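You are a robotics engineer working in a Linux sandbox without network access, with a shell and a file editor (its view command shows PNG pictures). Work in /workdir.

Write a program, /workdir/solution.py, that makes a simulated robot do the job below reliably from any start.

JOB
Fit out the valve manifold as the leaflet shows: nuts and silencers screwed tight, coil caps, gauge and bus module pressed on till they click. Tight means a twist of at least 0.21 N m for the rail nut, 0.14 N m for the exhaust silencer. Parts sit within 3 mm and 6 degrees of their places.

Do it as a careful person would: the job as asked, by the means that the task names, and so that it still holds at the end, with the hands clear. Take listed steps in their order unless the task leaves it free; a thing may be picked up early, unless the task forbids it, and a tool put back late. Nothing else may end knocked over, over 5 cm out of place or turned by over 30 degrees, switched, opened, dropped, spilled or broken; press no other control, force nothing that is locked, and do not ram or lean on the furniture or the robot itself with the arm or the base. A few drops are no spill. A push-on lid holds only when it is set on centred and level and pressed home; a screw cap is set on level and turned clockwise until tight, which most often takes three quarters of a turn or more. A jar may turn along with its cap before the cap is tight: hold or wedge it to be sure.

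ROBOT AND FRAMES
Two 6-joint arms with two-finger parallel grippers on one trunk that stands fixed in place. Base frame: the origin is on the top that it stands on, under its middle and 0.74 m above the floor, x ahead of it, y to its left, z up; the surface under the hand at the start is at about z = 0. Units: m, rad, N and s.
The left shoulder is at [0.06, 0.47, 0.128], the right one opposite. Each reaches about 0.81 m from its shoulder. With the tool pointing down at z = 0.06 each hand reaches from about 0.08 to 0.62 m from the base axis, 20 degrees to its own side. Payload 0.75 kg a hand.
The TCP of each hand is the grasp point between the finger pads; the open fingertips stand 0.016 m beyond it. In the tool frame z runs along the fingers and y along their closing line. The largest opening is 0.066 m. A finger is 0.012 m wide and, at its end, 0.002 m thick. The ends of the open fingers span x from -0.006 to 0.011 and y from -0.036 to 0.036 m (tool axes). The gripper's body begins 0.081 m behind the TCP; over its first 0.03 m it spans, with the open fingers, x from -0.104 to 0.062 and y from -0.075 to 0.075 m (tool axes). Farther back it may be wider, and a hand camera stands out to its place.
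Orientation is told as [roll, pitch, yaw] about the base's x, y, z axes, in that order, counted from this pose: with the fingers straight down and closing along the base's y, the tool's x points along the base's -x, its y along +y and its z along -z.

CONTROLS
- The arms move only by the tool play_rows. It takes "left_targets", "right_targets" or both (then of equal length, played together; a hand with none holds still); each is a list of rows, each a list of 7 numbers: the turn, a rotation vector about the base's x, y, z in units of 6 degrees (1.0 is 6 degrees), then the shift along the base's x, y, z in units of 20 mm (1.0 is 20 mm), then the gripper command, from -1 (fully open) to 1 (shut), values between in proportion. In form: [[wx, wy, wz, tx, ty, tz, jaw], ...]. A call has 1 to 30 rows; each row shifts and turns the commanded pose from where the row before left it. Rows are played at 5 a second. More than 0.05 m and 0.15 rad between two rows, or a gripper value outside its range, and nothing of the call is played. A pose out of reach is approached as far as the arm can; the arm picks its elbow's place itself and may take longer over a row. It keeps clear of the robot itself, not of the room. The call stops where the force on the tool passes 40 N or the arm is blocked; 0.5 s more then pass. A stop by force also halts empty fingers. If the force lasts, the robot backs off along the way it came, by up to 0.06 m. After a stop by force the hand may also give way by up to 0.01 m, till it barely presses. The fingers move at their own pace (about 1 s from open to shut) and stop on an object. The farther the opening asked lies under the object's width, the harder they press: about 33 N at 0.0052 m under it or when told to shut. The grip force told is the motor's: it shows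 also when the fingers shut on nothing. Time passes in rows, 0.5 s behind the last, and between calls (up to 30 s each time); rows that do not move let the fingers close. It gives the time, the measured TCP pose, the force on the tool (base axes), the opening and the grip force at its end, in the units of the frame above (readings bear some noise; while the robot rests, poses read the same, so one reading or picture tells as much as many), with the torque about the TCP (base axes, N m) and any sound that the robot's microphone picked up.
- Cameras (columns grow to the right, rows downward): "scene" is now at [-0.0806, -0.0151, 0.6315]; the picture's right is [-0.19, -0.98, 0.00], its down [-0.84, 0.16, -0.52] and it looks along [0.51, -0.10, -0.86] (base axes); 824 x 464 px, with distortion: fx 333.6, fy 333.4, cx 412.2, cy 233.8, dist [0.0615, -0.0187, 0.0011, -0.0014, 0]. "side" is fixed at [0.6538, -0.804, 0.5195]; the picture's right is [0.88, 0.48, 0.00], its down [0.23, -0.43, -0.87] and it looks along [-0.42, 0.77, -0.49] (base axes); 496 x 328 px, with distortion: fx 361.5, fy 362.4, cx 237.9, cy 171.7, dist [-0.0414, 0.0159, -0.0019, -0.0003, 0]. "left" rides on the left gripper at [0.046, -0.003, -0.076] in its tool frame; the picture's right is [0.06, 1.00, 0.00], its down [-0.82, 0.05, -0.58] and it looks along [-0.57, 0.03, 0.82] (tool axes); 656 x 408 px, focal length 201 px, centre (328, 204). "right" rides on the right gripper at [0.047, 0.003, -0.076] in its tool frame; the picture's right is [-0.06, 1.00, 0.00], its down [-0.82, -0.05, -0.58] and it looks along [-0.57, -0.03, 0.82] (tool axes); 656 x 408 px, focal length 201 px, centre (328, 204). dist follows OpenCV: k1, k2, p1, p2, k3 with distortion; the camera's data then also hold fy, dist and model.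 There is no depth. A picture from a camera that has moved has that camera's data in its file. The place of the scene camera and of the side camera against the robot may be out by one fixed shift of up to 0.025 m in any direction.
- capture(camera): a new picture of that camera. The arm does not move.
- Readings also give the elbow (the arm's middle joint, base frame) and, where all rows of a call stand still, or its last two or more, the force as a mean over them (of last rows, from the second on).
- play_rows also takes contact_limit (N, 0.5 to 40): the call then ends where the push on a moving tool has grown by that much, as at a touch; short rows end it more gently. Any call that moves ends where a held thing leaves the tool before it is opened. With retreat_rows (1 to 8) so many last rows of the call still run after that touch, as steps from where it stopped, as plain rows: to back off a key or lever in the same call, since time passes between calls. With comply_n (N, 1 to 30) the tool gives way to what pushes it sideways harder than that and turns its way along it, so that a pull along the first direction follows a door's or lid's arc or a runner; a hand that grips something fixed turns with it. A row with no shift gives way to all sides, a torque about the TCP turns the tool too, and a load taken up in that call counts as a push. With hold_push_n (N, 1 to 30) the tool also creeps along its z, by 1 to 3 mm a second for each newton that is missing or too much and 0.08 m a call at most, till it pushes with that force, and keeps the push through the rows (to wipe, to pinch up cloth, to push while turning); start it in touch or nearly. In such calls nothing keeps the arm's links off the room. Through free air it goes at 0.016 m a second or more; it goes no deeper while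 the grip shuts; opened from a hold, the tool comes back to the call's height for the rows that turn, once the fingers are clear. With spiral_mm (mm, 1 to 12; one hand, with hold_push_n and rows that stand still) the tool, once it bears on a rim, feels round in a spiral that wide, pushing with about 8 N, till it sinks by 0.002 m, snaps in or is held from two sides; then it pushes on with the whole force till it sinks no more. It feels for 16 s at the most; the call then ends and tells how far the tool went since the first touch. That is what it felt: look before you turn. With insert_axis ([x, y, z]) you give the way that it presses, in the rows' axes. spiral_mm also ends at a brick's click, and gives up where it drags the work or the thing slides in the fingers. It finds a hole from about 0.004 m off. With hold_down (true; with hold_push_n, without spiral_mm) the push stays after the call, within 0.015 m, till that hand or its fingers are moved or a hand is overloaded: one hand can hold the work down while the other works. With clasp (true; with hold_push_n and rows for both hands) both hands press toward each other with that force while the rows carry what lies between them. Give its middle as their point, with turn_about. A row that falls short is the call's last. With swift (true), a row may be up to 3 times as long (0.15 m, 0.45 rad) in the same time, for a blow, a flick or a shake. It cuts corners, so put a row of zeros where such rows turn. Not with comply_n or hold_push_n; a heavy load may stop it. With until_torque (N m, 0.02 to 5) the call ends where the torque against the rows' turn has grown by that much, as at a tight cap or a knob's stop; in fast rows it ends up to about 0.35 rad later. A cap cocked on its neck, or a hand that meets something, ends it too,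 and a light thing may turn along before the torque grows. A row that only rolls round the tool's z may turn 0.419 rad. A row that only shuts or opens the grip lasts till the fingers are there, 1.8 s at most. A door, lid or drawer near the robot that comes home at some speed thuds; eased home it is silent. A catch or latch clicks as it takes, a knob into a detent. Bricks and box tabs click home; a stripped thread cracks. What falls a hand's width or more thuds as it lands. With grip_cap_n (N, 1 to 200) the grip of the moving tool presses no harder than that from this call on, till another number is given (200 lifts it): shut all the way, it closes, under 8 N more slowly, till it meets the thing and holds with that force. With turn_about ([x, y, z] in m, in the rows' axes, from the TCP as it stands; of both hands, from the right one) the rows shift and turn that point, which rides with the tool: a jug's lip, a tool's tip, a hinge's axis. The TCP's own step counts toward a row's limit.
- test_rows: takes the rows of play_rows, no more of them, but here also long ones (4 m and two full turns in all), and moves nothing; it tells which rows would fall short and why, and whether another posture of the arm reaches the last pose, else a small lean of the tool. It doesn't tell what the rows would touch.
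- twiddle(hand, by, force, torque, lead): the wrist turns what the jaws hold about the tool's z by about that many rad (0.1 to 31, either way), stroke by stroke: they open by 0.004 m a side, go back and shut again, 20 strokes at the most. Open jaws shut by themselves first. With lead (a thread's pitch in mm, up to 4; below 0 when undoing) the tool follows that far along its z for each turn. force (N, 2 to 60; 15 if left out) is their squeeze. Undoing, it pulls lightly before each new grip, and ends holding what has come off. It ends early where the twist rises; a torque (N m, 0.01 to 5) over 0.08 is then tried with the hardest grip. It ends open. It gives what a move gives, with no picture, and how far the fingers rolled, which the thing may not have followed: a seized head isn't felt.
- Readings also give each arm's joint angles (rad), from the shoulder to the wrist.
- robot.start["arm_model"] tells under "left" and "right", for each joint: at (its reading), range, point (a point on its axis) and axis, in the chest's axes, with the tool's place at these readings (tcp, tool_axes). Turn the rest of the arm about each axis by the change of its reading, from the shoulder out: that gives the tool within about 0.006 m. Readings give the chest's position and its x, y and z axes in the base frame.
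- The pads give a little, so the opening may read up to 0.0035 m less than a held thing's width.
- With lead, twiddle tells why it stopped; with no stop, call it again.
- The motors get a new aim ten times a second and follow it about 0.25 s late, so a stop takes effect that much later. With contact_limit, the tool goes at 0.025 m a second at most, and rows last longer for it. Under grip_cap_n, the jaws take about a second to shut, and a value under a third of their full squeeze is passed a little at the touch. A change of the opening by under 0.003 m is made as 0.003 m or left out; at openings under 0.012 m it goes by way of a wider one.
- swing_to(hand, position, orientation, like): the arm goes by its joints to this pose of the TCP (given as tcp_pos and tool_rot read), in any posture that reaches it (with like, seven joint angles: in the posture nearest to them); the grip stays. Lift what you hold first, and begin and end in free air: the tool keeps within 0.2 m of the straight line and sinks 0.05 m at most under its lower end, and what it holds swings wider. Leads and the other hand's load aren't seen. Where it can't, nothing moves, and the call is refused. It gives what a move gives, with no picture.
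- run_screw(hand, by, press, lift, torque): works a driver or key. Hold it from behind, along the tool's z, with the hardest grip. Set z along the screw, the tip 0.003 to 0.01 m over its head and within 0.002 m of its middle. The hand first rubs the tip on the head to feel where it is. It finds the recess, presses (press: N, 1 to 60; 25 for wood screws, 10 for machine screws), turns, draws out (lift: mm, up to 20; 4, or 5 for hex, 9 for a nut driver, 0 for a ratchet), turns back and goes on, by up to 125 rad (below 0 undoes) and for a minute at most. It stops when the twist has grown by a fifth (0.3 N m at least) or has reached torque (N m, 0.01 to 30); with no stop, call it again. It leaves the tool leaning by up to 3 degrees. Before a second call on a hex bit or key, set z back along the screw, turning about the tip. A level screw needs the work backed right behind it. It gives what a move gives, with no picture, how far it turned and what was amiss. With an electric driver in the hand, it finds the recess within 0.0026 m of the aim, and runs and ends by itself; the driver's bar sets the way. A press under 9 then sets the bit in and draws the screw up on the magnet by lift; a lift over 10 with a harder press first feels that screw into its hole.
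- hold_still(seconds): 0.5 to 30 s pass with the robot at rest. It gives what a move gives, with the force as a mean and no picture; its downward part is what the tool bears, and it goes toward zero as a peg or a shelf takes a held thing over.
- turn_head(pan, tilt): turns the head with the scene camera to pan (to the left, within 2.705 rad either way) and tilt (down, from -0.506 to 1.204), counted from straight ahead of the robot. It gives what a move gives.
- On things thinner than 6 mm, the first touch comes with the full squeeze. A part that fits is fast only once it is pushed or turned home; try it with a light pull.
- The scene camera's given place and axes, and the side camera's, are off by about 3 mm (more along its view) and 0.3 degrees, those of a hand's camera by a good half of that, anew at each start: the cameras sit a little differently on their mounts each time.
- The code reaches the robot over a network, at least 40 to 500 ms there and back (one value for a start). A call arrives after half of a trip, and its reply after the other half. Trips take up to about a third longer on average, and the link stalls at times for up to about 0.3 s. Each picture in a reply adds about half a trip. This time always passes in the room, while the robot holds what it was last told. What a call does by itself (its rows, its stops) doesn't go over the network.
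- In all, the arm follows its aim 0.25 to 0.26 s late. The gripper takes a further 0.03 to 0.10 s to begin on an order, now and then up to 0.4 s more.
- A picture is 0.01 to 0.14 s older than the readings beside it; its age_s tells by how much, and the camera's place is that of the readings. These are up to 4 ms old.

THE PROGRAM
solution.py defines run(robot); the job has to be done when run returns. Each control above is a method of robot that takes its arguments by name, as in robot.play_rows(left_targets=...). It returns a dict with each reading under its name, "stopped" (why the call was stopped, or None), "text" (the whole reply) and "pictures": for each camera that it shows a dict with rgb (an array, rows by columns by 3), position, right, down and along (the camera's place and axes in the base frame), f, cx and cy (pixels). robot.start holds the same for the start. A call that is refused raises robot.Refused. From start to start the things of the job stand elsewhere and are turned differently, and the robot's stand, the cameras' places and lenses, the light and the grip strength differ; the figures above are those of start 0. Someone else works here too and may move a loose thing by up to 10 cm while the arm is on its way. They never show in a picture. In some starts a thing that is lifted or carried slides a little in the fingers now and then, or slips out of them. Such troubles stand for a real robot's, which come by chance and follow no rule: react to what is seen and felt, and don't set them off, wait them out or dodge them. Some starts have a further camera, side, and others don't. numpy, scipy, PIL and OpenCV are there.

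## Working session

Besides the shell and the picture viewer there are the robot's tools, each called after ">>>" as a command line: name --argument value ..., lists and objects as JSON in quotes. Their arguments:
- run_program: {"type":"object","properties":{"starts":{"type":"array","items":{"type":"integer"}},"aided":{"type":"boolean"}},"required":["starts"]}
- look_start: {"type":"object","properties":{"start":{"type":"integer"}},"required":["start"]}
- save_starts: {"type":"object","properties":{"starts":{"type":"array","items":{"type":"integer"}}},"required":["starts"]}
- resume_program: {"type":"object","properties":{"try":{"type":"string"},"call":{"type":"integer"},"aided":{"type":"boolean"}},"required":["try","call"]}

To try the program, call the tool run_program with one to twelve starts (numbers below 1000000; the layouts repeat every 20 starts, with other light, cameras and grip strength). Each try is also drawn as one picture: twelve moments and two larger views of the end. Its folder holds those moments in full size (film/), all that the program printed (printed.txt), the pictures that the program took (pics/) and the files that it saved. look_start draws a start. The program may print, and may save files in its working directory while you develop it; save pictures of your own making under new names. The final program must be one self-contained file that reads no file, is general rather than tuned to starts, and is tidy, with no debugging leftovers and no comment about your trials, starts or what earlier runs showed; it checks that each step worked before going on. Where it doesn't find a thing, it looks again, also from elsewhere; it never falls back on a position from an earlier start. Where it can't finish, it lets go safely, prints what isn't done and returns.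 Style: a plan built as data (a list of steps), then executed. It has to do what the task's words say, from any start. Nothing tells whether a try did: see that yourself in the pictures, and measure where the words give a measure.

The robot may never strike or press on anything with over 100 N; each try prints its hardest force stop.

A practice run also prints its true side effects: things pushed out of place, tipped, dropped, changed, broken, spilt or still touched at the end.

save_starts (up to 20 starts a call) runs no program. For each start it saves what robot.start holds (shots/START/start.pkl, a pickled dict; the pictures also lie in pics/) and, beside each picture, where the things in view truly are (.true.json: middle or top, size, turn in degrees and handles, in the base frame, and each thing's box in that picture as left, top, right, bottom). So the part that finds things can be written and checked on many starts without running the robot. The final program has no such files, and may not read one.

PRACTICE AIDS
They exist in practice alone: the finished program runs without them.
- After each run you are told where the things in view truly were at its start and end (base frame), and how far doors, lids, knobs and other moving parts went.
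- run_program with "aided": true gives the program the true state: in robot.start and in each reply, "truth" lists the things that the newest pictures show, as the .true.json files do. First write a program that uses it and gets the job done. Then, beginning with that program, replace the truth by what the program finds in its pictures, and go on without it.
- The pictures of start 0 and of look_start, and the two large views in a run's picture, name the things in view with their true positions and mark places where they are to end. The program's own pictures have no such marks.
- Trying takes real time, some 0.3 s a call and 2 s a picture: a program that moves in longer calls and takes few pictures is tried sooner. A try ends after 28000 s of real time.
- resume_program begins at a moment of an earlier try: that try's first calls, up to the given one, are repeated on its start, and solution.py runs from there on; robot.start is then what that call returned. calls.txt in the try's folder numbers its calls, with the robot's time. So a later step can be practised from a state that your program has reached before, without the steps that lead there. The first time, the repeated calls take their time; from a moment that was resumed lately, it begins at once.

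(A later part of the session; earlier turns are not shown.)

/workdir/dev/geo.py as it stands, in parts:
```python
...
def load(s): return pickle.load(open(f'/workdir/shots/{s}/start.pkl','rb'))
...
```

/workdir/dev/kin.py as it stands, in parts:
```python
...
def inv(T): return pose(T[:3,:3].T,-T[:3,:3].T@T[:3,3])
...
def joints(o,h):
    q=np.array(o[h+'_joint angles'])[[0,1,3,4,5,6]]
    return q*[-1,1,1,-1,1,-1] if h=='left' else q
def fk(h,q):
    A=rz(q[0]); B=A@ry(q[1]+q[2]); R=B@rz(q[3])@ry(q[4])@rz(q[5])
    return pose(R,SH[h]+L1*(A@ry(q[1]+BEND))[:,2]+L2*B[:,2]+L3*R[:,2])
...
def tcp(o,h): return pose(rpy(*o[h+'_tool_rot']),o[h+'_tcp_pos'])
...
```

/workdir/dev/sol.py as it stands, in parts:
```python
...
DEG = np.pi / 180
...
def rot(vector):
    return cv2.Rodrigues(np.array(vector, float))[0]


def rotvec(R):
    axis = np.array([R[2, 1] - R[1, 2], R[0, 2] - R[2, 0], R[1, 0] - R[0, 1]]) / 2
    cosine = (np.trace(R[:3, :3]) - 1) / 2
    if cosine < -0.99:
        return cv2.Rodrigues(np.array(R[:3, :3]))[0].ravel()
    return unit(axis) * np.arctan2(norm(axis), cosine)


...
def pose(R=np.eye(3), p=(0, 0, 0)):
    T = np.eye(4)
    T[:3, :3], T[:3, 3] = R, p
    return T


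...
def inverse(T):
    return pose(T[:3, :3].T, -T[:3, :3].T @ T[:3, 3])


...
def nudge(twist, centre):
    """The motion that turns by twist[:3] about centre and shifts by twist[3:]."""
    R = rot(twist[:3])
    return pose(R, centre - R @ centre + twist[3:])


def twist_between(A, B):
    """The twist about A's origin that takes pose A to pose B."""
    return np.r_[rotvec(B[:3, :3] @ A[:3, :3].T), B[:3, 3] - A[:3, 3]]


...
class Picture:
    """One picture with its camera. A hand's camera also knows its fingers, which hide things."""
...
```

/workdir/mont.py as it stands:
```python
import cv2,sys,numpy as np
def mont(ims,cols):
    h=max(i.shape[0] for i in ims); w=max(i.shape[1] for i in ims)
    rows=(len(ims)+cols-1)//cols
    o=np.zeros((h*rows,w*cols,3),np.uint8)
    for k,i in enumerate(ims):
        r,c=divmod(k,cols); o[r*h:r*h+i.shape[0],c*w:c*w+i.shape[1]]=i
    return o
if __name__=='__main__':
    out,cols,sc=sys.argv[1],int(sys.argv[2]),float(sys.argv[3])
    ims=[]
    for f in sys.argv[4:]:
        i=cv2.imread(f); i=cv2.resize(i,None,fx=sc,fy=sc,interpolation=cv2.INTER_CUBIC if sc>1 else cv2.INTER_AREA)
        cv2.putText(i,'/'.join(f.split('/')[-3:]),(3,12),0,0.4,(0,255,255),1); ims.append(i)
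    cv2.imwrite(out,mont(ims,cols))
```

```bash
cd /workdir && cat src/d_vision.py build.py dev/kin.py dev/vt.py dev/ba.py
```

```text
# ------------------------------------------------------------------------------------ pictures

def sample(image, uv):
    """The image's values at the places uv, an array of any shape that ends in (column, row)."""
    flat = np.nan_to_num(uv.reshape(-1, 2)).clip(-9, 9999).astype("f4")
    grid = np.resize(flat, (len(flat) // 256 + 1, 256, 2))
    values = cv2.remap(image, grid, None, cv2.INTER_LINEAR, borderMode=cv2.BORDER_REPLICATE)
    values = values.reshape(-1, *image.shape[2:])[:len(flat)]
    return values.reshape(*uv.shape[:-1], *image.shape[2:])


def table_colour(rgb):
    """The colour of the lit table: the warmest of the picture's large pale areas."""
    pixels = cv2.resize(rgb, None, fx=0.2, fy=0.2, interpolation=cv2.INTER_AREA).reshape(-1, 3) + 1
    red, blue = np.log(pixels[:, 0] / pixels[:, 1]), np.log(pixels[:, 2] / pixels[:, 1])
    pale = (np.abs(red) < 0.25) & (np.abs(blue + 0.1) < 0.33) & (pixels[:, 1] > 80)
    if pale.sum() < 50:
        return np.array([200.0, 195.0, 165.0], "f4")
    pixels, warmth = pixels[pale], (red - blue)[pale]
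    pixels = pixels[warmth > np.percentile(warmth, 93) - 0.1]
    pixels = pixels[pixels[:, 1] >= np.median(pixels[:, 1])]
    return np.median(pixels, axis=0)


class Picture:
    """One picture with its camera. A hand's camera also knows its fingers, which hide things."""

    MEANS, SPREADS = (np.array(column, "f4") for column in zip(*PALETTE.values()))

    def __init__(self, data):
        self.rgb = np.asarray(data["rgb"], "f4")
        self.size = np.array(self.rgb.shape[1::-1])
        self.focal = np.array([data["f"], data.get("fy", data["f"])])
        self.centre = np.array([data["cx"], data["cy"]]) - 0.5
        self.dist = np.array(data.get("dist", np.zeros(5)), float)
        axes = np.array([data["right"], data["down"], data["along"]]).T
        self.pose = pose(rot(rotvec(axes)), data["position"])
        self.riders = []
        balanced = self.rgb / table_colour(self.rgb)
        self.smooth = cv2.GaussianBlur(balanced, (0, 0), 0.6)
        red, green, blue = cv2.split(np.log(self.smooth + 0.08))
        self.tones = cv2.merge([red - green, blue - green, np.log(self.smooth.mean(2) + 0.08)])

    def project(self, points):
        """Pixels of points in the camera's frame."""
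        xy = points[..., :2] / np.maximum(points[..., 2:], 1e-3)
        if self.dist.any():
            k1, k2, p1, p2, k3 = self.dist
            r2 = np.minimum((xy ** 2).sum(-1, keepdims=True), 3.5)
            radial = 1 + r2 * (k1 + r2 * (k2 + r2 * k3)) + 2 * (xy @ [[p2], [p1]])
            xy = xy * radial + r2 * [p2, p1]
        return xy * self.focal + self.centre

    def pixels(self, points):
        return self.project(apply(inverse(self.pose), points))

    def rays(self, uv):
        """Unit rays, in the camera's frame, through pixels."""
        xy = (np.reshape(uv, (-1, 2)) - self.centre) / self.focal
        if self.dist.any() and len(xy):
            xy = cv2.undistortPoints(xy[:, None], np.eye(3), self.dist)[:, 0]
        return unit(np.c_[xy, np.ones(len(xy))])

    def on_level(self, uv, height):
        """The points at a height that the pixels show."""
        rays, eye = self.rays(uv) @ self.pose[:3, :3].T, self.pose[:3, 3]
        return eye + rays * ((height - eye[2]) / np.minimum(rays[:, 2:], -1e-3))

    def holds(self, uv, margin=3):
        return ((uv >= margin) & (uv < self.size - margin)).all(-1)

    def likeness(self, tones, colour):
        """How well tones go with a colour, from 0 to 1."""
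        misfit = (((tones - self.MEANS[colour]) / self.SPREADS[colour]) ** 2).sum(-1)
        return 1 / (1 + (misfit / 12) ** 2)

    def in_view(self, placed):
        """The (shape, pose) pairs in the camera's frame, followed by what rides with it."""
        to_camera = inverse(self.pose)
        return [(shape, to_camera @ T) for shape, T in placed] + self.riders


@dataclass
class Outline:
    """The visible edge points of some placed shapes, and the colours due on either side."""
    owner: np.ndarray
    local: np.ndarray
    uv: np.ndarray
    normal: np.ndarray
    weight: np.ndarray
    sides: np.ndarray


def outline(picture, placed, tracked):
    """The outline of those placed shapes whose indices are in tracked."""
    placed = picture.in_view(placed)
    owner, local, points, ends = [], [], [], []
    for k in tracked:
        shape, T = placed[k]
        edges = shape.edges[shape.edges_facing(inverse(T)[:3, 3])]
        owner.append(np.full(len(edges), k))
        local.append(edges[:, 0])
        points.append(apply(T, edges[:, 0]))
        ends.append(apply(T, edges[:, 0] + edges[:, 1]))
    owner, local, points, ends = map(np.concatenate, (owner, local, points, ends))
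    uv = picture.project(points)
    along = picture.project(ends) - uv
    keep = picture.holds(uv) & (points[:, 2] > 0.02)
    owner, local, points, uv, along = (a[keep] for a in (owner, local, points, uv, along))
    normal = unit(along[:, ::-1] * [1, -1])
    probes = np.concatenate([uv, uv - 1.3 * normal, uv + 1.3 * normal])
    ranges, colour, face, hit = (a.reshape(3, len(uv), *a.shape[1:])
                                 for a in cast(placed, np.zeros(3), picture.rays(probes)))
    keep = ranges[0] > norm(points, axis=1) - 0.7 * MM
    keep &= (hit[1] == owner) | (hit[2] == owner)
    alike = colour[1] == colour[2]
    keep &= ~alike | (((face[1] * face[2]).sum(1) < 0.5) & (colour[1] != COLOUR["black"]))
    weight = np.minimum(norm(along, axis=1) / 3, 1.2) * np.where(alike, 0.4, 1.0)
    return Outline(*(a[keep] for a in (owner, local, uv, normal, weight, colour[1:].T)))


def edge_candidates(picture, line, span, count=3):
    """The best edges across each outline point: their offsets, merits and steps in brightness."""
    steps = np.arange(-span - 3, span + 3.01, 0.5)
    places = line.uv[:, None] + steps[:, None] * line.normal[:, None]
    aside = line.normal[:, None, ::-1] * [0.9, -0.9]
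    profile = sum(sample(picture.smooth, places + k * aside) for k in (-1, 0, 1)) / 3
    change = profile[:, 3:] + profile[:, 2:-1] - profile[:, 1:-2] - profile[:, :-3]
    strength = norm(change, axis=2)
    tones = sample(picture.tones, places)
    before, after = (picture.likeness(tones, line.sides[:, k, None]) for k in (0, 1))
    left, middle, right = strength[:, 3:-5], strength[:, 4:-4], strength[:, 5:-3]
    agreement = (np.maximum(before[:, :-11], before[:, 2:-9])
                 * np.maximum(after[:, 9:-2], after[:, 11:]))
    merit = middle ** 2 / (middle ** 2 + 0.12 ** 2) * agreement
    merit *= (middle > left) & (middle >= right)
    vertex = 0.25 * (right - left) / np.maximum(2 * middle - left - right, 1e-6)
    offsets = steps[5:-6] + 0.25 + vertex.clip(-0.25, 0.25)
    shade = profile.mean(2) + 0.03
    contrast = (shade[:, 10:-1] - shade[:, 1:-10]) / (shade[:, 10:-1] + shade[:, 1:-10])
    best = np.argsort(-merit, axis=1)[:, :count]
    return [np.take_along_axis(a, best, 1) for a in (offsets, merit, contrast)]


@dataclass
class Sighting:
    """A shape to match to a picture.

    freedom is a 6 x n matrix whose columns are the twists, about the shape's middle, by which
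    its pose is in doubt; None means that it stands still in the room. A carried shape moves
    with the camera. support and extent come out of the match: the share of its outline that was
    found, and how much outline was due.
    """
    shape: Shape
    pose: np.ndarray
    freedom: np.ndarray = None
    carried: bool = False
    trust: float = 1.0
    support: float = 0.0
    extent: float = 0.0
    doubt: np.ndarray = None


def match(picture, sightings, camera_freedom=None, pivot=None, spans=(7, 3, 2)):
    """Moves the camera and the sightings so that their outlines fall on the picture's edges.

    The camera's freedom is about pivot. Gives the covariance that is left of its twist.
    """
    camera_freedom = np.zeros((6, 0)) if camera_freedom is None else camera_freedom
    pivot = picture.pose[:3, 3].copy() if pivot is None else pivot
    freedoms = [camera_freedom] + [np.zeros((6, 0)) if s.freedom is None else s.freedom
                                   for s in sightings]
    stops = np.cumsum([0] + [f.shape[1] for f in freedoms])
    slots = [slice(a, b) for a, b in zip(stops, stops[1:])]
    camera, starts = picture.pose.copy(), [s.pose.copy() for s in sightings]
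    middles = [apply(s.pose, s.shape.middle) for s in sightings]
    tracked = [k for k, s in enumerate(sightings) if s.trust > 0]
    trust = np.array([s.trust for s in sightings])
    state = np.zeros(stops[-1] + 1)
    information = np.eye(len(state))

    def place():
        motion = nudge(camera_freedom @ state[slots[0]], pivot)
        picture.pose = motion @ camera
        for s, start, middle, freedom, slot in zip(sightings, starts, middles, freedoms[1:],
                                                   slots[1:]):
            s.pose = nudge(freedom @ state[slot], middle) @ start if freedom.size else start
            if s.carried:
                s.pose = motion @ s.pose

    def linearise(line):
        """How far each point now lies along its search line, and the slopes of that."""
        points = np.zeros_like(line.local)
        for k in tracked:
            points[line.owner == k] = apply(sightings[k].pose, line.local[line.owner == k])
        seen = apply(inverse(picture.pose), points)
        across = line.normal * picture.focal / seen[:, 2:]
        pull = np.c_[across, -(across * seen[:, :2]).sum(1) / seen[:, 2]] @ picture.pose[:3, :3].T
        slopes = np.zeros((len(points), len(state)))
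        for k in tracked:
            rows = line.owner == k
            movers = [(1, middles[k], k + 1)] + [(-1, pivot, 0)] * (not sightings[k].carried)
            for sign, centre, index in movers:
                if freedoms[index].size:
                    lever = np.c_[np.cross(points[rows] - centre, pull[rows]), pull[rows]]
                    slopes[rows, slots[index]] = sign * lever @ freedoms[index]
        return ((picture.project(seen) - line.uv) * line.normal).sum(1), slopes

    for span in spans:
        line = outline(picture, [(s.shape, s.pose) for s in sightings], tracked)
        if len(line.uv) < 3:
            found = np.zeros(len(line.uv))
            break
        offsets, merit, contrast = edge_candidates(picture, line, span)
        for width in np.geomspace(span / 2, 0.55, 6 if span > 3 else 3):
            moved, slopes = linearise(line)
            gaps = offsets - moved[:, None] - BLOOM * state[-1] * contrast
            shares = merit * np.exp(-0.5 * (gaps / width) ** 2)
            found = np.minimum(2.5 * (merit * (np.abs(gaps) < 1.1)).max(1), 1)
            total = shares.sum(1) + 1e-9
            slopes[:, -1] = BLOOM * (shares * contrast).sum(1) / total
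            weight = line.weight * trust[line.owner] * total / (total + 0.15) / width ** 2
            information = slopes.T @ (slopes * weight[:, None]) + np.eye(len(state))
            wanted = (shares * gaps).sum(1) / total
            state += np.linalg.solve(information, slopes.T @ (weight * wanted) - state)
            place()
    covariance = np.linalg.inv(information)
    doubts = [f @ covariance[slot, slot] @ f.T for f, slot in zip(freedoms, slots)]
    for k in tracked:
        weight = line.weight * (line.owner == k)
        sightings[k].extent = weight.sum()
        sightings[k].support = weight @ found / max(weight.sum(), 1e-9)
        sightings[k].doubt = doubts[k + 1]
    picture.bloom = BLOOM * state[-1]  # DEV
    return doubts[0]


BLOOM = 0.3


def turn_to_fit(picture, placed, reach):
    """Turns a camera that may be far off, by up to reach, till the first shape roughly fits."""
    for step, gap in ((reach / 6, 4.0), (reach / 18, 2.5)):
        line = outline(picture, placed, [0])
        keep = np.flatnonzero(line.sides[:, 0] != line.sides[:, 1])
        keep = keep[::len(keep) // 200 + 1]
        if len(keep) < 10:
            return
        turns = np.array([rot(np.array(v) * step)
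                          for v in itertools.product(range(-6, 7), range(-6, 7), range(-4, 5, 2))])
        score = line.weight[keep]
        for side, sign in enumerate((-1, 1)):
            uv = picture.project(picture.rays(line.uv[keep] + sign * gap * line.normal[keep]) @ turns)
            likeness = picture.likeness(sample(picture.tones, uv), line.sides[keep, side])
            score = score * np.where(picture.holds(uv), likeness, 0.5)
        picture.pose = picture.pose @ pose(turns[score.sum(1).argmax()])
import glob,sys,re
dev='final' not in sys.argv
files=sorted(glob.glob('/workdir/src/[a-y]_*.py'))
s=''.join(open(f).read() for f in files)
if dev:
    open('/workdir/dev/sol.py','w').write(s)
    for a in sys.argv[1:]: s+='\n\n'+open(a).read()
    if len(sys.argv)>1: open('/workdir/solution.py','w').write(s)
else:
    s=''.join(l for l in s.splitlines(True) if not l.rstrip().endswith('# DEV'))
    open('/workdir/solution.py','w').write(s)
compile(s,'s','exec')
import numpy as np, cv2, pickle, json, time
from scipy.spatial.transform import Rotation as Rot
np.set_printoptions(precision=4,suppress=True,linewidth=200)
R0=np.diag([-1.,1,-1])
def rpy(r,p,y): return Rot.from_euler('xyz',[r,p,y]).as_matrix()@R0
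def rz(a): c,s=np.cos(a),np.sin(a); return np.array([[c,-s,0],[s,c,0],[0,0,1.]])
def ry(a): c,s=np.cos(a),np.sin(a); return np.array([[c,0,s],[0,1.,0],[-s,0,c]])
def rx(a): c,s=np.cos(a),np.sin(a); return np.array([[1.,0,0],[0,c,-s],[0,s,c]])
def expm(w): return cv2.Rodrigues(np.asarray(w,float))[0]
def logm(R): return Rot.from_matrix(R).as_rotvec()
def pose(R=np.eye(3),p=(0,0,0)):
    T=np.eye(4);T[:3,:3]=R;T[:3,3]=p;return T
def inv(T): return pose(T[:3,:3].T,-T[:3,:3].T@T[:3,3])
L1,L2,L3,BEND=0.30585,0.30002,0.1997,0.19596
SH={'left':np.array([.06,.47,.128]),'right':np.array([.06,-.47,.128])}
def joints(o,h):
    q=np.array(o[h+'_joint angles'])[[0,1,3,4,5,6]]
    return q*[-1,1,1,-1,1,-1] if h=='left' else q
def fk(h,q):
    A=rz(q[0]); B=A@ry(q[1]+q[2]); R=B@rz(q[3])@ry(q[4])@rz(q[5])
    return pose(R,SH[h]+L1*(A@ry(q[1]+BEND))[:,2]+L2*B[:,2]+L3*R[:,2])
def ik(h,T,margin=0.004):
    w=T[:3,3]-L3*T[:3,2]-SH[h]; d=np.linalg.norm(w)
    if d>L1+L2-margin: return None
    q1=np.arctan2(w[1],w[0]); e=np.arccos((d*d-L1*L1-L2*L2)/(2*L1*L2))
    q2=np.arctan2(np.hypot(w[0],w[1]),w[2])-np.arctan2(L2*np.sin(e),L1+L2*np.cos(e))-BEND
    q3=e+BEND
    M=(rz(q1)@ry(q2+q3)).T@T[:3,:3]
    return np.array([q1,q2,q3,np.arctan2(M[1,2],M[0,2]),np.arccos(M[2,2]),np.arctan2(M[2,1],-M[2,0])])
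def tcp(o,h): return pose(rpy(*o[h+'_tool_rot']),o[h+'_tcp_pos'])
LOG=[]
class Arm:
    def __init__(s,robot,h):
        s.r=robot; s.h=h; s.last=robot.start; s.T=pose(R0,s.last[h+"_tcp_pos"]); s.jaw=-1
    def play(s,Ts,**kw):
        rows=[]
        for T in Ts:
            rows.append([float(x) for x in (*logm(T[:3,:3]@s.T[:3,:3].T)/np.radians(6),*(T[:3,3]-s.T[:3,3])/0.02,s.jaw)]); s.T=T
        while rows:
            s.last=s.r.play_rows(**{s.h+'_targets':rows[:30]},**kw); rows=rows[30:]
            if s.last['stopped']: print('STOP',s.last['stopped'])
        LOG.append(('move',s.h,s.T.copy(),s.jaw,{k:v for k,v in s.last.items() if k not in('pictures',)}))
    def path(s,q,step=0.04):
        q0=ik(s.h,s.T,0)
        for n in range(1,200):
            Ts=[fk(s.h,q0+(q-q0)*k/n) for k in range(n+1)]
            if all(np.linalg.norm(a[:3,3]-b[:3,3])<step and np.linalg.norm(logm(a[:3,:3]@b[:3,:3].T))<0.145 for a,b in zip(Ts,Ts[1:])): return Ts[1:]
    def line(s,T,step=0.04):
        w=logm(T[:3,:3]@s.T[:3,:3].T); d=T[:3,3]-s.T[:3,3]
        n=max(1,int(np.ceil(max(np.linalg.norm(d)/step,np.linalg.norm(w)/0.14))))
        return [pose(expm(w*k/n)@s.T[:3,:3],s.T[:3,3]+d*k/n) for k in range(1,n+1)]
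    def go(s,T,extra=1):
        q=ik(s.h,T)
        if q is None or abs(q[5])>2.95 or q[4]>2.15: return False
        s.play(s.path(q)+[T]*extra); return True
    def snap(s,tag=''):
        o=s.r.capture(camera=s.h); p=o['pictures'][s.h]
        LOG.append(('pic',s.h,s.T.copy(),s.jaw,{k:v for k,v in s.last.items() if k not in('pictures',)},p,tag,o.get('truth')))
        return p
def save(): pickle.dump(LOG,open('log.pkl','wb'))
import sys; sys.path[:0]=['/workdir','/workdir/dev']
import pickle,json,time
from sol import *
import sol,kin
from mont import mont
np.set_printoptions(precision=2,suppress=True,linewidth=200)
def draw(pic,placed,sc=2,tracked=None,box=None,gam=1):
    im=pic.rgb[:,:,::-1]
    if gam!=1: im=255*(im/255)**gam
    x0,y0,x1,y1=box or (0,0,*pic.size)
    im=cv2.warpAffine(im.astype('u1'),np.array([[sc,0,(0.5-x0)*sc-.5],[0,sc,(0.5-y0)*sc-.5]],float),(int((x1-x0)*sc),int((y1-y0)*sc)),flags=cv2.INTER_CUBIC)
    if placed:
        line=outline(pic,placed,tracked if tracked is not None else range(len(placed)))
        for u in line.uv: cv2.circle(im,tuple(int(v) for v in (((u-[x0,y0]+.5)*sc-.5)*16).round()),12,(255,0,255),-1,cv2.LINE_AA,4)
    return im
def label(im,t): cv2.putText(im,str(t),(3,12),0,0.42,(0,255,255),1); return im
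def free(r,t): return np.diag(np.r_[np.broadcast_to(r,3)*DEG,np.broadcast_to(t,3)*MM])
def oldpic(e):
    pic=Picture(e[5]); h=e[1]; tool=kin.tcp(e[4],h); pic.tool=tool; pic.mount=inverse(tool)@pic.pose
    pic.riders=fingers(inverse(pic.mount),e[4][h+'_opening']); return pic
from vt import *
from scipy.spatial import cKDTree
def ba(make,P,views,fixed=(),iters=3,span=3,prior=2.0,fr=None,minsup=0.5):
    """views: list of [pic,T]; object free in 6 dof"""
    names=[k for k in P if k not in fixed]
    for it in range(iters):
        S=make(**P); D=[]
        for n in names:
            S2=make(**{**P,n:P[n]+0.01}); d,i=cKDTree(S2.edges[:,0]).query(S.edges[:,0])
            D.append(np.where((d<5e-5)[:,None],(S2.edges[i,0]-S.edges[:,0])/0.01,0))
        D=np.stack(D,-1); tree=cKDTree(S.edges[:,0])
        H=np.eye(len(names))/prior**2; g=np.zeros(len(names)); rs=[];used=0
        for v in views:
            pic,T=v[:2]; F=fr if fr is not None else free(5,10)
            sg=Sighting(S,T,F); match(pic,[sg],spans=(4,2)); v[1]=T=sg.pose
            if sg.support<minsup: continue
            used+=1
            line=outline(pic,[(S,T)],[0]); off,mer,con=edge_candidates(pic,line,span)
            b=(mer*np.exp(-0.5*(off/1.5)**2)).argmax(1); ar=np.arange(len(b)); off,mer,con=off[ar,b],mer[ar,b],con[ar,b]
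            pts=apply(T,line.local); seen=apply(inverse(pic.pose),pts); ac=line.normal*pic.focal/seen[:,2:]
            pull=np.c_[ac,-(ac*seen[:,:2]).sum(1)/seen[:,2]]@pic.pose[:3,:3].T
            A=np.c_[np.c_[np.cross(pts-apply(T,S.middle),pull),pull]@F,con*0.3]
            B=np.einsum('ij,ijk->ik',pull@T[:3,:3],D[tree.query(line.local)[1]])
            r=off-con*pic.bloom
            w=line.weight*mer/(mer+0.15)/(1+(r/0.6)**2)/0.5**2
            AA=A.T@(A*w[:,None])+np.eye(A.shape[1]);AB=A.T@(B*w[:,None]);K=np.linalg.solve(AA,AB)
            H+=B.T@(B*w[:,None])-AB.T@K; g+=B.T@(w*off)-K.T@(A.T@(w*off)); rs+=list(r[mer>0.3])
        d=np.linalg.solve(H,g)
        for n,x in zip(names,d): P[n]=P[n]+x
        print('it',it,'used',used,'mad %.3f'%np.median(np.abs(rs)),'max step %.2f'%np.abs(d).max())
    sd=np.sqrt(np.diag(np.linalg.inv(H)))
    print(', '.join(f'{n}={P[n]:.2f}({s:.2f})' for n,s in zip(names,sd)))
    return P
```

View /workdir/start0/pics/000_scene.png

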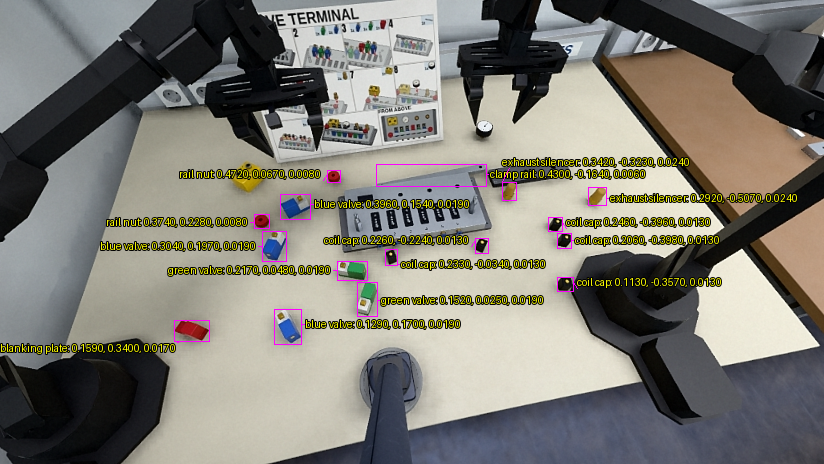

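View /workdir/start0/pics/000_left.png

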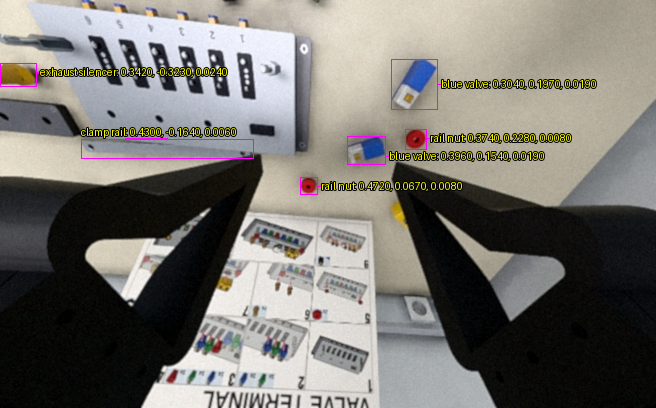

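```bash
cd /workdir && cat dev/t5.py; cat dev/t8.py; cat solution.py | tail -50; ls v | head -100
```

```text
from vt import *
from scipy.optimize import least_squares
data=pickle.load(open('t3.pkl','rb'));U=np.array([DEG]*3+[MM]*3)
def model(x,h,q):
    T0=kin.fk(h,q); a=np.sin(q[1]+kin.BEND);b=np.sin(q[1]+q[2]);c=T0[:3,2]@rot_z(q[0])[:,0]
    dq=x[:6].copy()
    dq[1]+=x[18]*a+x[19]*b; dq[2]+=x[20]*b; dq[4]+=x[21]*c
    return nudge(x[6:12],kin.SH[h])@kin.fk(h,q+dq)@nudge(x[12:18],np.array([.046,0,-.076]))
for name,base in (('nobase',[1e-6]*6),('base',[.005]*3+[.003]*3)):
 print(name)
 for s,D0 in data.items():
    c={0:(0.345,-0.097),19:(0.244,-0.009),9:(0.334,0.109)}[s]
    D=[d for d in D0 if np.sqrt(np.diag(d['cov']))[3:].max()<0.6e-3 and d['sup']>0.9]
    sd1=np.r_[[.05]*6,base,[.002]*3,[.0012]*3,[.01]*4];sd=np.r_[sd1,sd1,1e-6,1e-6,.05,.02,.02,.005]
    def res(x):
        x=x*sd;N=nudge(x[44:],np.array([*c,0]))
        return np.array([twist_between(model(x[:22] if d['h']=='left' else x[22:44],d['h'],d['q']),N@d['true'])/U for d in D])
    W=np.array([np.linalg.cholesky(np.linalg.inv(d['cov']/np.outer(U,U)+np.diag([.03]*3+[.1]*3)**2)).T for d in D])
    r=least_squares(lambda x:np.r_[np.einsum('nij,nj->ni',W,res(x)).ravel(),x],np.zeros(len(sd)),loss='soft_l1',f_scale=2)
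    x=r.x*sd;e=np.sqrt(np.diag(np.linalg.inv(r.jac.T@r.jac)))*sd
    print(s,len(D),'cost %.0f rms'%r.cost,res(r.x).std(0),'man',x[44:]/U,e[44:]/U)
    for y in (x[:22],x[22:44]): print('   q',y[:6]/DEG,'base',y[6:12]/U,'tool',y[12:18]/U,'sag',y[18:]/DEG)
from vt import *
from scipy.optimize import least_squares
np.set_printoptions(precision=1,suppress=True,linewidth=200)
sets=[]
for run,s in (('004',0),('004',19),('004',9),('005',2),('005',22)):
    L=pickle.load(open(f'../runs/{run}_start{s}/log.pkl','rb'))
    for h in('left','right'):
        E=[e for e in L[:(len(L) if run=='004' else 35 if h=='left' else 133)] if e[0]=='move' and e[1]==h]
        rows=[]
        for a,b in zip(E,E[1:]):
            qa,qb=kin.joints(a[4],h),kin.joints(b[4],h)
            rows.append((b[2],qb,np.where(abs(qb-qa)>0.012,np.sign(qb-qa),0)))
        st=pickle.load(open(f'../shots/{s%20}/start.pkl','rb'))
        sets.append((run,s,h,rows,st[h+'_tool_rot']))
def res(x):
    out=[]
    for i,(run,s,h,rows,_) in enumerate(sets):
        d=x[20+6*i:26+6*i]*1e-3
        for T,q,sg in rows:
            c=kin.ik(h,pose(T[:3,:3]@rot(d[:3]),T[:3,3]+d[3:]),-1);a=np.sin(q[1]+kin.BEND);b=np.sin(q[1]+q[2]);t=T[:3,2]@rot_z(q[0])
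            sag=np.array([0,x[0]+x[1]*a+x[2]*b,x[3]+x[4]*b,x[5]*t[1]+x[6]*np.sin(q[5]),x[7]*t[0]+x[8]*np.cos(q[5])+x[9],0])
            bb=x[10:16]+[0,x[16]*a+x[17]*(b-1),x[18]*(b-1),0,0,0]
            out.append(np.nan_to_num(((q-c)*1e3-sag+bb*sg)*(sg!=0)))
    return np.array(out)
f=least_squares(lambda x:np.r_[res(x).ravel()/2.5,x/30],np.zeros(20+6*len(sets)),loss='soft_l1')
print(f.x[:10],f.x[10:20],res(f.x).std(0))
for i,st in enumerate(sets): print(st[:3],f.x[20+6*i:26+6*i],st[4])
            rows.append([float(x) for x in (*logm(T[:3,:3]@s.T[:3,:3].T)/np.radians(6),*(T[:3,3]-s.T[:3,3])/0.02,s.jaw)]); s.T=T
        while rows:
            s.last=s.r.play_rows(**{s.h+'_targets':rows[:30]},**kw); rows=rows[30:]
            if s.last['stopped']: print('STOP',s.last['stopped'])
        LOG.append(('move',s.h,s.T.copy(),s.jaw,{k:v for k,v in s.last.items() if k not in('pictures',)}))
    def path(s,q,step=0.04):
        q0=ik(s.h,s.T,0)
        for n in range(1,200):
            Ts=[fk(s.h,q0+(q-q0)*k/n) for k in range(n+1)]
            if all(np.linalg.norm(a[:3,3]-b[:3,3])<step and np.linalg.norm(logm(a[:3,:3]@b[:3,:3].T))<0.145 for a,b in zip(Ts,Ts[1:])): return Ts[1:]
    def line(s,T,step=0.04):
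        w=logm(T[:3,:3]@s.T[:3,:3].T); d=T[:3,3]-s.T[:3,3]
        n=max(1,int(np.ceil(max(np.linalg.norm(d)/step,np.linalg.norm(w)/0.14))))
        return [pose(expm(w*k/n)@s.T[:3,:3],s.T[:3,3]+d*k/n) for k in range(1,n+1)]
    def go(s,T,extra=1):
        q=ik(s.h,T)
        if q is None or abs(q[5])>2.95 or q[4]>2.15: return False
        s.play(s.path(q)+[T]*extra); return True
    def snap(s,tag=''):
        o=s.r.capture(camera=s.h); p=o['pictures'][s.h]
        LOG.append(('pic',s.h,s.T.copy(),s.jaw,{k:v for k,v in s.last.items() if k not in('pictures',)},p,tag,o.get('truth')))
        return p
def save(): pickle.dump(LOG,open('log.pkl','wb'))
def run(robot):
    A={h:Arm(robot,h) for h in ('left','right')}
    rng=np.random.default_rng(0)
    sig=np.array([4,14,10,5,5,6])*1e-3
    D=[]
    for r,z in ((0.53,0.12),(0.35,0.12)):
        q={}
        for h,a in A.items():
            a.go(pose(R0,[0.35,SH[h][1],0.25]));a.go(pose(R0,[0.06+r,SH[h][1],z]));q[h]=ik(h,a.T)
        q0={h:q[h].copy() for h in A}
        for k in range(100):
            if k<20: d=np.array([1,3,-2,1,1,1])*1e-3*(k if k<20 else 0);n,ex=1,0
            elif k<24: n,ex=1,0
            else: d=0.6*d+sig*rng.normal(size=6)*rng.choice([0.4,1,1.5]);n,ex=[(1,0),(1,2),(4,0),(4,2)][k%4]
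            rows={}
            for h,a in A.items():
                rows[h+'_targets']=[]
                for i in range(1,n+ex+1):
                    T=fk(h,q[h]+(q0[h]+d-q[h])*min(i/n,1))
                    rows[h+'_targets'].append([float(x) for x in (*logm(T[:3,:3]@a.T[:3,:3].T)/np.radians(6),*(T[:3,3]-a.T[:3,3])/0.02,-1)]); a.T=T
                q[h]=q0[h]+d
            o=robot.play_rows(**rows)
            for h in A: D.append((h,r,k,n,ex,q[h].copy(),ik(h,tcp(o,h),0),joints(o,h),o[h+'_contact_force'],o[h+'_ft_torque'],o['clock']))
    pickle.dump(D,open('steps.pkl','wb'))
    if robot.start['pictures']['scene']['f']==333.6:
      o=robot.test_rows(right_targets=[[0,0,0,-5,0,0,-1],[0,0,0,-6,0,-4,-1],[0,0,0,-3,0,0,-1],[0,0,0,40,0,0,-1]]);print(o)
      o=robot.test_rows(right_targets=[[0,0,0,-5,0,0,-1]]);print(o)
a.png
b.png
c.png
```

```bash
cd /workdir/dev && cat > t9.py <<'E'
from vt import *
U=np.array([1e-3]*6)
for s in (0,19,9):
    L=pickle.load(open(f'../runs/004_start{s}/log.pkl','rb'))
    for h in ('left','right'):
        A=[];B=[];C=[]
        for e in L:
            if e[0]=='pic' and e[1]==h:
                d=e[5];cam=pose(rot(rotvec(np.array([d['right'],d['down'],d['along']]).T)),d['position'])
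                t=kin.tcp(e[4],h);f=kin.fk(h,kin.joints(e[4],h))
                A.append((t,f,cam))
        m=inverse(A[0][0])@A[0][2]
        tw=np.array([[twist_between(t,c@inverse(m)),twist_between(f,c@inverse(m)),twist_between(t,f)] for t,f,c in A])/U
        print(s,h,len(A),'tcp-cam',tw[:,0].std(0),'fk-cam',tw[:,1].std(0),'tcp-fk',tw[:,2].std(0),tw[:,2].mean(0))
print({k:v for k,v in d.items() if k!='rgb'}); print(e[4]['text'])
E
python t9.py
```

```text
0 left 36 tcp-cam [1.89 1.63 0.64 0.27 0.28 0.18] fk-cam [1.74 1.73 0.8  0.31 0.32 0.46] tcp-fk [1.15 0.99 0.88 0.24 0.19 0.39] [-0.36  0.13 -0.96  0.01 -0.03  0.01]
0 right 38 tcp-cam [1.45 1.62 0.77 0.32 0.24 0.19] fk-cam [2.09 2.48 1.04 0.39 0.34 0.28] tcp-fk [1.38 1.27 1.12 0.29 0.25 0.27] [ 0.03  0.57  0.9  -0.02  0.06 -0.08]
19 left 38 tcp-cam [1.68 1.6  0.67 0.35 0.33 0.22] fk-cam [2.54 2.49 1.05 0.58 0.41 0.38] tcp-fk [1.41 1.17 1.08 0.31 0.24 0.37] [-0.06  0.01 -0.99  0.01 -0.06  0.03]
19 right 39 tcp-cam [1.53 1.35 0.66 0.36 0.42 0.21] fk-cam [1.15 1.09 0.9  0.53 0.45 0.3 ] tcp-fk [1.09 1.03 1.11 0.32 0.19 0.29] [-0.39  0.4   0.64 -0.03 -0.02 -0.01]
9 left 38 tcp-cam [1.   1.37 0.78 0.35 0.55 0.22] fk-cam [1.07 1.39 0.84 0.45 0.51 0.39] tcp-fk [1.12 1.26 0.84 0.25 0.22 0.37] [ 0.27  0.37 -0.95 -0.01  0.02 -0.01]
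9 right 40 tcp-cam [0.96 0.88 0.79 0.52 0.49 0.29] fk-cam [1.14 1.12 0.89 0.61 0.48 0.45] tcp-fk [1.14 1.33 1.04 0.3  0.21 0.36] [-0.05  0.13  0.88 -0.1   0.06 -0.03]
{'position': array([0.29, 0.05, 0.21]), 'right': array([0.98, 0.2 , 0.  ]), 'down': array([ 0.15, -0.74,  0.65]), 'along': array([ 0.14, -0.64, -0.76]), 'f': 200.7, 'cx': 328.0, 'cy': 204.0, 'age_s': 0.083}
clock: 320.4
left_tcp_pos: [0.3001, 0.4695, 0.2521]
left_tool_rot: [-0.002, 0.002, -0.005]
left_contact_force: [-0.3, 0.3, -0.4]
left_ft_torque: [-0.02, -0.02, -0.01]
left_opening: 0.0657
left_finger_force: 0.0
left_joint angles: [0.0, -0.389, 0.0, 1.88, 0.002, 1.653, -0.005]
left_elbow: [0.0009, 0.4701, 0.4281]
right_tcp_pos: [0.3025, -0.4689, 0.2496]
right_tool_rot: [0.0, 0.003, -0.005]
right_contact_force: [11.1, 1.7, 4.1]
right_ft_torque: [-0.09, -0.3, -0.05]
right_opening: 0.0657
right_finger_force: 0.1
right_joint angles: [0.005, -0.38, 0.0, 1.881, 0.0, 1.644, 0.009]
right_elbow: [0.0038, -0.47, 0.4292]
right joints allow a turn about the tool's z of: [2.967, -2.967]
chest position: [-0.0, 0.0, 0.1279]
chest axes: [[1.0, 0.0, 0.0], [0.0, 1.0, 0.0], [0.0, 0.0, 1.0]]
head pan, tilt: [0.185, 0.967]
```

```bash
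cd /workdir/dev && cat > t9.py <<'E'
from vt import *
from scipy.optimize import least_squares
for s in (0,19,9):
    L=pickle.load(open(f'../runs/004_start{s}/log.pkl','rb'))
    for h in ('left','right'):
        A=[]
        for e in L:
            if e[0]=='pic' and e[1]==h:
                d=e[5];cam=pose(rot(rotvec(np.array([d['right'],d['down'],d['along']]).T)),d['position'])
                A.append((kin.tcp(e[4],h),cam))
        m=inverse(A[0][0])@A[0][1]
        def res(x):
            x=x*1e-3
            return np.array([twist_between(t@m@nudge(x[:6],np.zeros(3)),c)-x[6:] for t,c in A])*1e3
        r=least_squares(lambda x:np.r_[res(x).ravel()/.3,x/10],np.zeros(12))
        m2=m@nudge(r.x[:6]*1e-3,np.zeros(3))
        print(s,h,res(r.x).std(0),'base',r.x[6:],'mount',m2[:3,3]*1e3,rotvec(m2)/DEG)
for h in ('left','right'):
    X=[]
    for s in range(20):
        o=pickle.load(open(f'../shots/{s}/start.pkl','rb'));d=o['pictures'][h]
        m=inverse(kin.tcp(o,h))@Picture(d).pose;X.append(np.r_[m[:3,3]*1e3,rotvec(m)/DEG,d['f']])
    print(h,np.mean(X,0),np.std(X,0))
E
python t9.py; python t5.py | tail -9
```

```text
0 left [0.62 0.61 0.6  0.16 0.19 0.18] base [-2.33  0.32 -1.54 -0.29  0.12  0.51] mount [ 46.42  -2.76 -75.93] [-28.08 -26.44  83.58]
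0 right [0.7  0.61 0.66 0.16 0.18 0.16] base [-2.19  0.37 -0.16  0.05 -0.55  0.16] mount [ 46.39   2.79 -76.01] [-26.86 -28.53  90.23]
19 left [0.76 0.57 0.61 0.16 0.17 0.19] base [ 0.35 -1.46  0.85  0.27  0.31  0.4 ] mount [ 46.46  -2.76 -76.  ] [-28.07 -26.45  83.66]
19 right [0.69 0.48 0.59 0.14 0.19 0.18] base [ 0.33 -1.53  0.59 -0.59  0.21  0.31] mount [ 46.42   2.81 -75.91] [-26.88 -28.52  90.23]
9 left [0.64 0.58 0.75 0.15 0.19 0.17] base [-0.96  1.41 -0.36  0.16 -0.46  0.36] mount [ 46.39  -2.79 -76.05] [-28.07 -26.45  83.64]
9 right [0.75 0.84 0.8  0.16 0.18 0.27] base [-1.1   1.36 -0.81  0.48  0.4   0.3 ] mount [ 46.43   2.86 -75.91] [-26.87 -28.53  90.21]
left [ 46.45  -2.66 -76.45 -28.1  -26.43  83.6  200.7 ] [0.36 0.39 0.2  0.08 0.05 0.06 0.  ]
right [ 46.61   2.7  -76.17 -26.88 -28.52  90.18 200.7 ] [0.5  0.54 0.18 0.07 0.07 0.06 0.  ]
0 62 cost 160 rms [0.07 0.13 0.04 0.35 0.2  0.19] man [-0.   -0.   -0.42 -5.58 -3.6  -1.82] [0.   0.   0.25 2.17 2.64 1.99]
   q [-0.12  0.25  0.15 -0.91 -1.43 -2.01] base [ 0.14  0.01 -0.   -0.22  2.31  0.69] tool [-0.15  0.1  -0.   -0.41 -0.39 -1.53] sag [-0.01 -0.28 -0.17 -0.04]
   q [-1.79 -0.89  0.12  4.58  0.67  2.51] base [ 0.29  0.36 -0.02  0.35 -2.21 -0.04] tool [ 0.05  0.07  0.    2.44  0.01 -0.33] sag [ 0.04  0.37 -0.11  0.05]
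19 66 cost 213 rms [0.07 0.11 0.08 0.31 0.2  0.18] man [ 0.   -0.   -0.48 -1.83  3.78 -2.74] [0.   0.   0.26 2.12 2.42 2.01]
   q [ 1.45  0.33  0.32 -6.1  -1.33 -1.27] base [-0.5   0.    0.01  0.28  1.91  0.7 ] tool [ 0.04  0.07 -0.01 -0.31  1.27 -1.84] sag [-0.09  0.18 -0.87  0.  ]
   q [ 0.1  -0.14 -0.17 -2.27  0.51  3.07] base [-0.18 -0.01  0.   -0.24 -2.    0.26] tool [-0.04  0.07  0.   -0.88  0.61 -0.13] sag [-0.1   0.49 -0.12  0.02]
9 67 cost 197 rms [0.09 0.11 0.04 0.3  0.24 0.25] man [ 0.    0.    0.05  0.74 -9.53 -2.51] [0.   0.   0.26 2.16 2.45 2.01]
   q [ 0.27 -0.34  0.14 -0.75  0.99  1.95] base [ 0.24  0.48  0.   -0.11  0.39 -0.15] tool [ 0.08  0.03 -0.01  0.32  1.22  1.65] sag [ 0.01 -0.38  0.12 -0.02]
   q [ 0.16  0.85  0.37 -0.67  0.94 -2.57] base [-0.11 -0.56  0.    0.09 -0.18  1.04] tool [ 0.14  0.03  0.   -0.52 -0.7  -1.24] sag [ 0.02 -0.28 -0.24 -0.12]
```

```bash
cd /workdir/dev && cat > t10.py <<'E'
from vt import *
def jac(h,q):
    T=kin.fk(h,q);return np.array([twist_between(T,kin.fk(h,q+1e-6*e))/1e-6 for e in np.eye(6)]).T
for s in (0,21,23):
    D=pickle.load(open(f'../runs/006_start{s}/steps.pkl','rb'))
    for h in('left','right'):
      for r in (0.53,0.35):
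        E=[d for d in D if d[0]==h and d[1]==r]
        e=np.array([d[5]-d[6] for d in E]);tau=np.array([-jac(h,d[6]).T@np.r_[d[9],d[8]] for d in E])
        K=[];sd=[]
        for j in range(6):
            p=np.polyfit(e[:,j],tau[:,j],1);K.append(p[0]);sd.append(np.std(tau[:,j]-np.polyval(p,e[:,j]))/p[0]*1e3)
        print(s,h,r,'K',np.array(K).round(0),'res mrad',np.array(sd).round(1),'e sd',e.std(0).round(4)*1e3,'tau',np.percentile(tau,10,axis=0),np.percentile(tau,90,axis=0))
E
python t10.py
```

```text
0 left 0.53 K [ 59.  17. 188.  20. -19.   4.] res mrad [   5.3  112.5   18.4    7.  -142.1    7.9] e sd [ 2.3 15.4  6.2  2.1  4.5  3.5] tau [-0.47 -3.29 -5.39 -0.19 -3.75 -0.04] [0.37 2.23 4.5  0.18 3.33 0.04]
0 left 0.35 K [  40.   27.  427.   23. -130.    3.] res mrad [  6.3  38.4   3.3   6.3 -11.6  13.6] e sd [ 2.4 12.3  6.2  2.9  4.1  3.6] tau [-0.38 -1.94 -4.53 -0.24 -2.24 -0.04] [0.34 1.08 3.5  0.17 1.92 0.04]
0 right 0.53 K [ 91.   6. 261.  24. -21.   5.] res mrad [   3.6  290.1   12.6    7.5 -138.6    5.6] e sd [ 2.7 16.2  7.1  2.6  5.   3. ] tau [-0.44 -2.99 -5.39 -0.21 -4.   -0.04] [0.58 2.06 4.77 0.3  3.73 0.05]
0 right 0.35 K [  72.   34.  396.   25. -109.    5.] res mrad [  3.5  29.6   3.8   7.  -13.5   7.5] e sd [ 2.6 12.   5.9  2.8  3.9  3.9] tau [-0.41 -1.66 -4.32 -0.2  -2.21 -0.05] [0.41 1.06 3.26 0.27 1.79 0.06]
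21 left 0.53 K [ 55.  21. 256.  20.   5.   6.] res mrad [  4.9  86.8  12.9   6.2 514.    4.9] e sd [ 2.1 16.8  5.3  3.1  3.8  3.5] tau [-0.31 -2.82 -5.31 -0.14 -3.92 -0.05] [0.45 2.09 4.57 0.22 3.73 0.05]
21 left 0.35 K [  49.   32.  359.   30. -163.    3.] res mrad [ 5.5 26.3  3.6  4.8 -8.4 12.3] e sd [ 2.1 13.8  6.1  2.9  4.2  4.2] tau [-0.44 -1.68 -3.9  -0.22 -2.18 -0.03] [0.36 0.9  2.98 0.25 1.8  0.06]
21 right 0.53 K [ 66.  13. 273.  16. -12.   5.] res mrad [   4.   147.7   12.3    8.  -237.7    6.4] e sd [ 2.5 16.8  6.4  2.4  4.5  3.4] tau [-0.4  -3.2  -5.71 -0.13 -4.21 -0.05] [0.4  2.08 4.72 0.21 3.66 0.05]
21 right 0.35 K [  66.   33.  430.   27. -130.    3.] res mrad [  3.6  32.4   3.3   5.7 -11.3  15.5] e sd [ 2.3 12.5  5.9  3.2  4.2  3.9] tau [-0.37 -1.79 -4.51 -0.18 -2.28 -0.05] [0.37 1.21 3.39 0.23 2.13 0.05]
23 left 0.53 K [ 88.  11. 362.  28. -91.   7.] res mrad [  3.5 185.7   8.4   5.4 -31.    4.6] e sd [ 2.1 17.1  6.5  2.7  3.9  3.5] tau [-0.4  -3.31 -5.56 -0.19 -4.28 -0.06] [0.48 2.31 4.52 0.24 3.46 0.05]
23 left 0.35 K [  61.   26.  383.   29. -170.    4.] res mrad [ 4.2 41.5  3.1  5.8 -7.6 10. ] e sd [ 2.1 12.7  6.8  3.1  4.8  4. ] tau [-0.38 -1.61 -4.3  -0.26 -2.22 -0.04] [0.3  1.1  3.   0.25 1.86 0.07]
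23 right 0.53 K [ 88.  20. 317.  28. -80.   7.] res mrad [  3.2  97.5   9.4   5.6 -34.2   3.9] e sd [ 2.3 17.5  6.7  2.9  4.4  3.1] tau [-0.39 -3.18 -5.55 -0.22 -4.22 -0.04] [0.49 2.22 4.44 0.29 3.51 0.05]
23 right 0.35 K [  62.   32.  414.   33. -149.    7.] res mrad [  4.   33.6   3.5   4.6 -10.4   6.2] e sd [ 2.2 13.3  6.5  3.3  4.1  3.4] tau [-0.33 -1.78 -4.68 -0.14 -2.4  -0.06] [0.43 1.1  3.37 0.34 1.93 0.06]
```

```bash
cd /workdir/dev && cat > t10.py <<'E'
from vt import *
def jac(h,q):
    T=kin.fk(h,q);return np.array([twist_between(T,kin.fk(h,q+1e-6*e))/1e-6 for e in np.eye(6)]).T
for s in (0,23):
    D=pickle.load(open(f'../runs/006_start{s}/steps.pkl','rb'))
    for h in('left',):
      for r in (0.53,0.35):
        E=[d for d in D if d[0]==h and d[1]==r]
        e=np.array([d[5]-d[6] for d in E]);W=np.array([np.r_[d[9],d[8]] for d in E])
        Ji=np.array([np.linalg.inv(jac(h,d[6])).T for d in E])
        print(s,h,r,'W sd',W.std(0))
        for k in range(6):
            A=np.c_[-Ji[:,k,:]*e,np.ones(len(e))];use=np.r_[np.abs(Ji[:,k,:]).mean(0)>0.3,True]
            p=np.zeros(7);p[use]=np.linalg.lstsq(A[:,use],W[:,k],rcond=None)[0]
            print('  ','MxMyMzFxFyFz'[2*k:2*k+2],p.round(1),'res %.3f'%np.std(W[:,k]-A@p))
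E
python t10.py
```

```text
0 left 0.53 W sd [ 0.07  0.32  0.03 14.23  0.71  3.87]
   Mx [-17.8   0.    0.    3.9   0.    1.7   0. ] res 0.072
   My [ 0.   1.  -6.8  0.   8.3  0.  -0.2] res 0.314
   Mz [0.  0.  0.  0.  0.  3.8 0. ] res 0.029
   Fx [   0.   124.5  124.3    0.  -485.3    0.    18. ] res 9.713
   Fy [72.3  0.   0.   0.   0.  12.3 -0.7] res 0.619
   Fz [   0.     0.   128.     0.  -175.9    0.     6.9] res 3.394
0 left 0.35 W sd [0.06 0.3  0.04 8.41 0.84 3.37]
   Mx [1.5 0.  0.  6.  0.  1.3 0.1] res 0.061
   My [  0.   -4.6 -12.    0.   46.8   0.   -1.4] res 0.228
   Mz [0.  0.  0.  0.  0.  2.6 0. ] res 0.035
   Fx [   0.    93.   239.2    0.  -380.5    0.     0.4] res 3.630
   Fy [52.4  0.   0.   0.   0.  -9.5 -1. ] res 0.775
   Fz [  0.  179.7 220.7   0.   28.    0.   -8.3] res 1.696
23 left 0.53 W sd [ 0.08  0.31  0.04 14.88  0.74  3.97]
   Mx [-20.9   0.    0.   14.2   0.   -6.7   0. ] res 0.068
   My [ 0.  -0.4 -4.8  0.   3.6  0.  -0.1] res 0.307
   Mz [0.  0.  0.  0.  0.  7.2 0. ] res 0.033
   Fx [   0.   103.7  157.2    0.  -500.5    0.    16.6] res 8.459
   Fy [105.1   0.    0.    0.    0.    5.4  -1. ] res 0.601
   Fz [   0.     0.   127.1    0.  -185.3    0.     5.8] res 3.270
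23 left 0.35 W sd [0.07 0.3  0.04 8.12 0.89 3.33]
   Mx [-11.    0.    0.   11.2   0.   -2.9  -0. ] res 0.061
   My [  0.   -3.8 -13.8   0.   42.3   0.   -0.9] res 0.233
   Mz [0. 0. 0. 0. 0. 4. 0.] res 0.041
   Fx [   0.   105.5  202.2    0.  -211.9    0.     2.5] res 2.795
   Fy [75.5  0.   0.   0.   0.  -3.9 -1.5] res 0.774
   Fz [  0.  166.4 209.    0.   22.3   0.   -3.3] res 1.591
```

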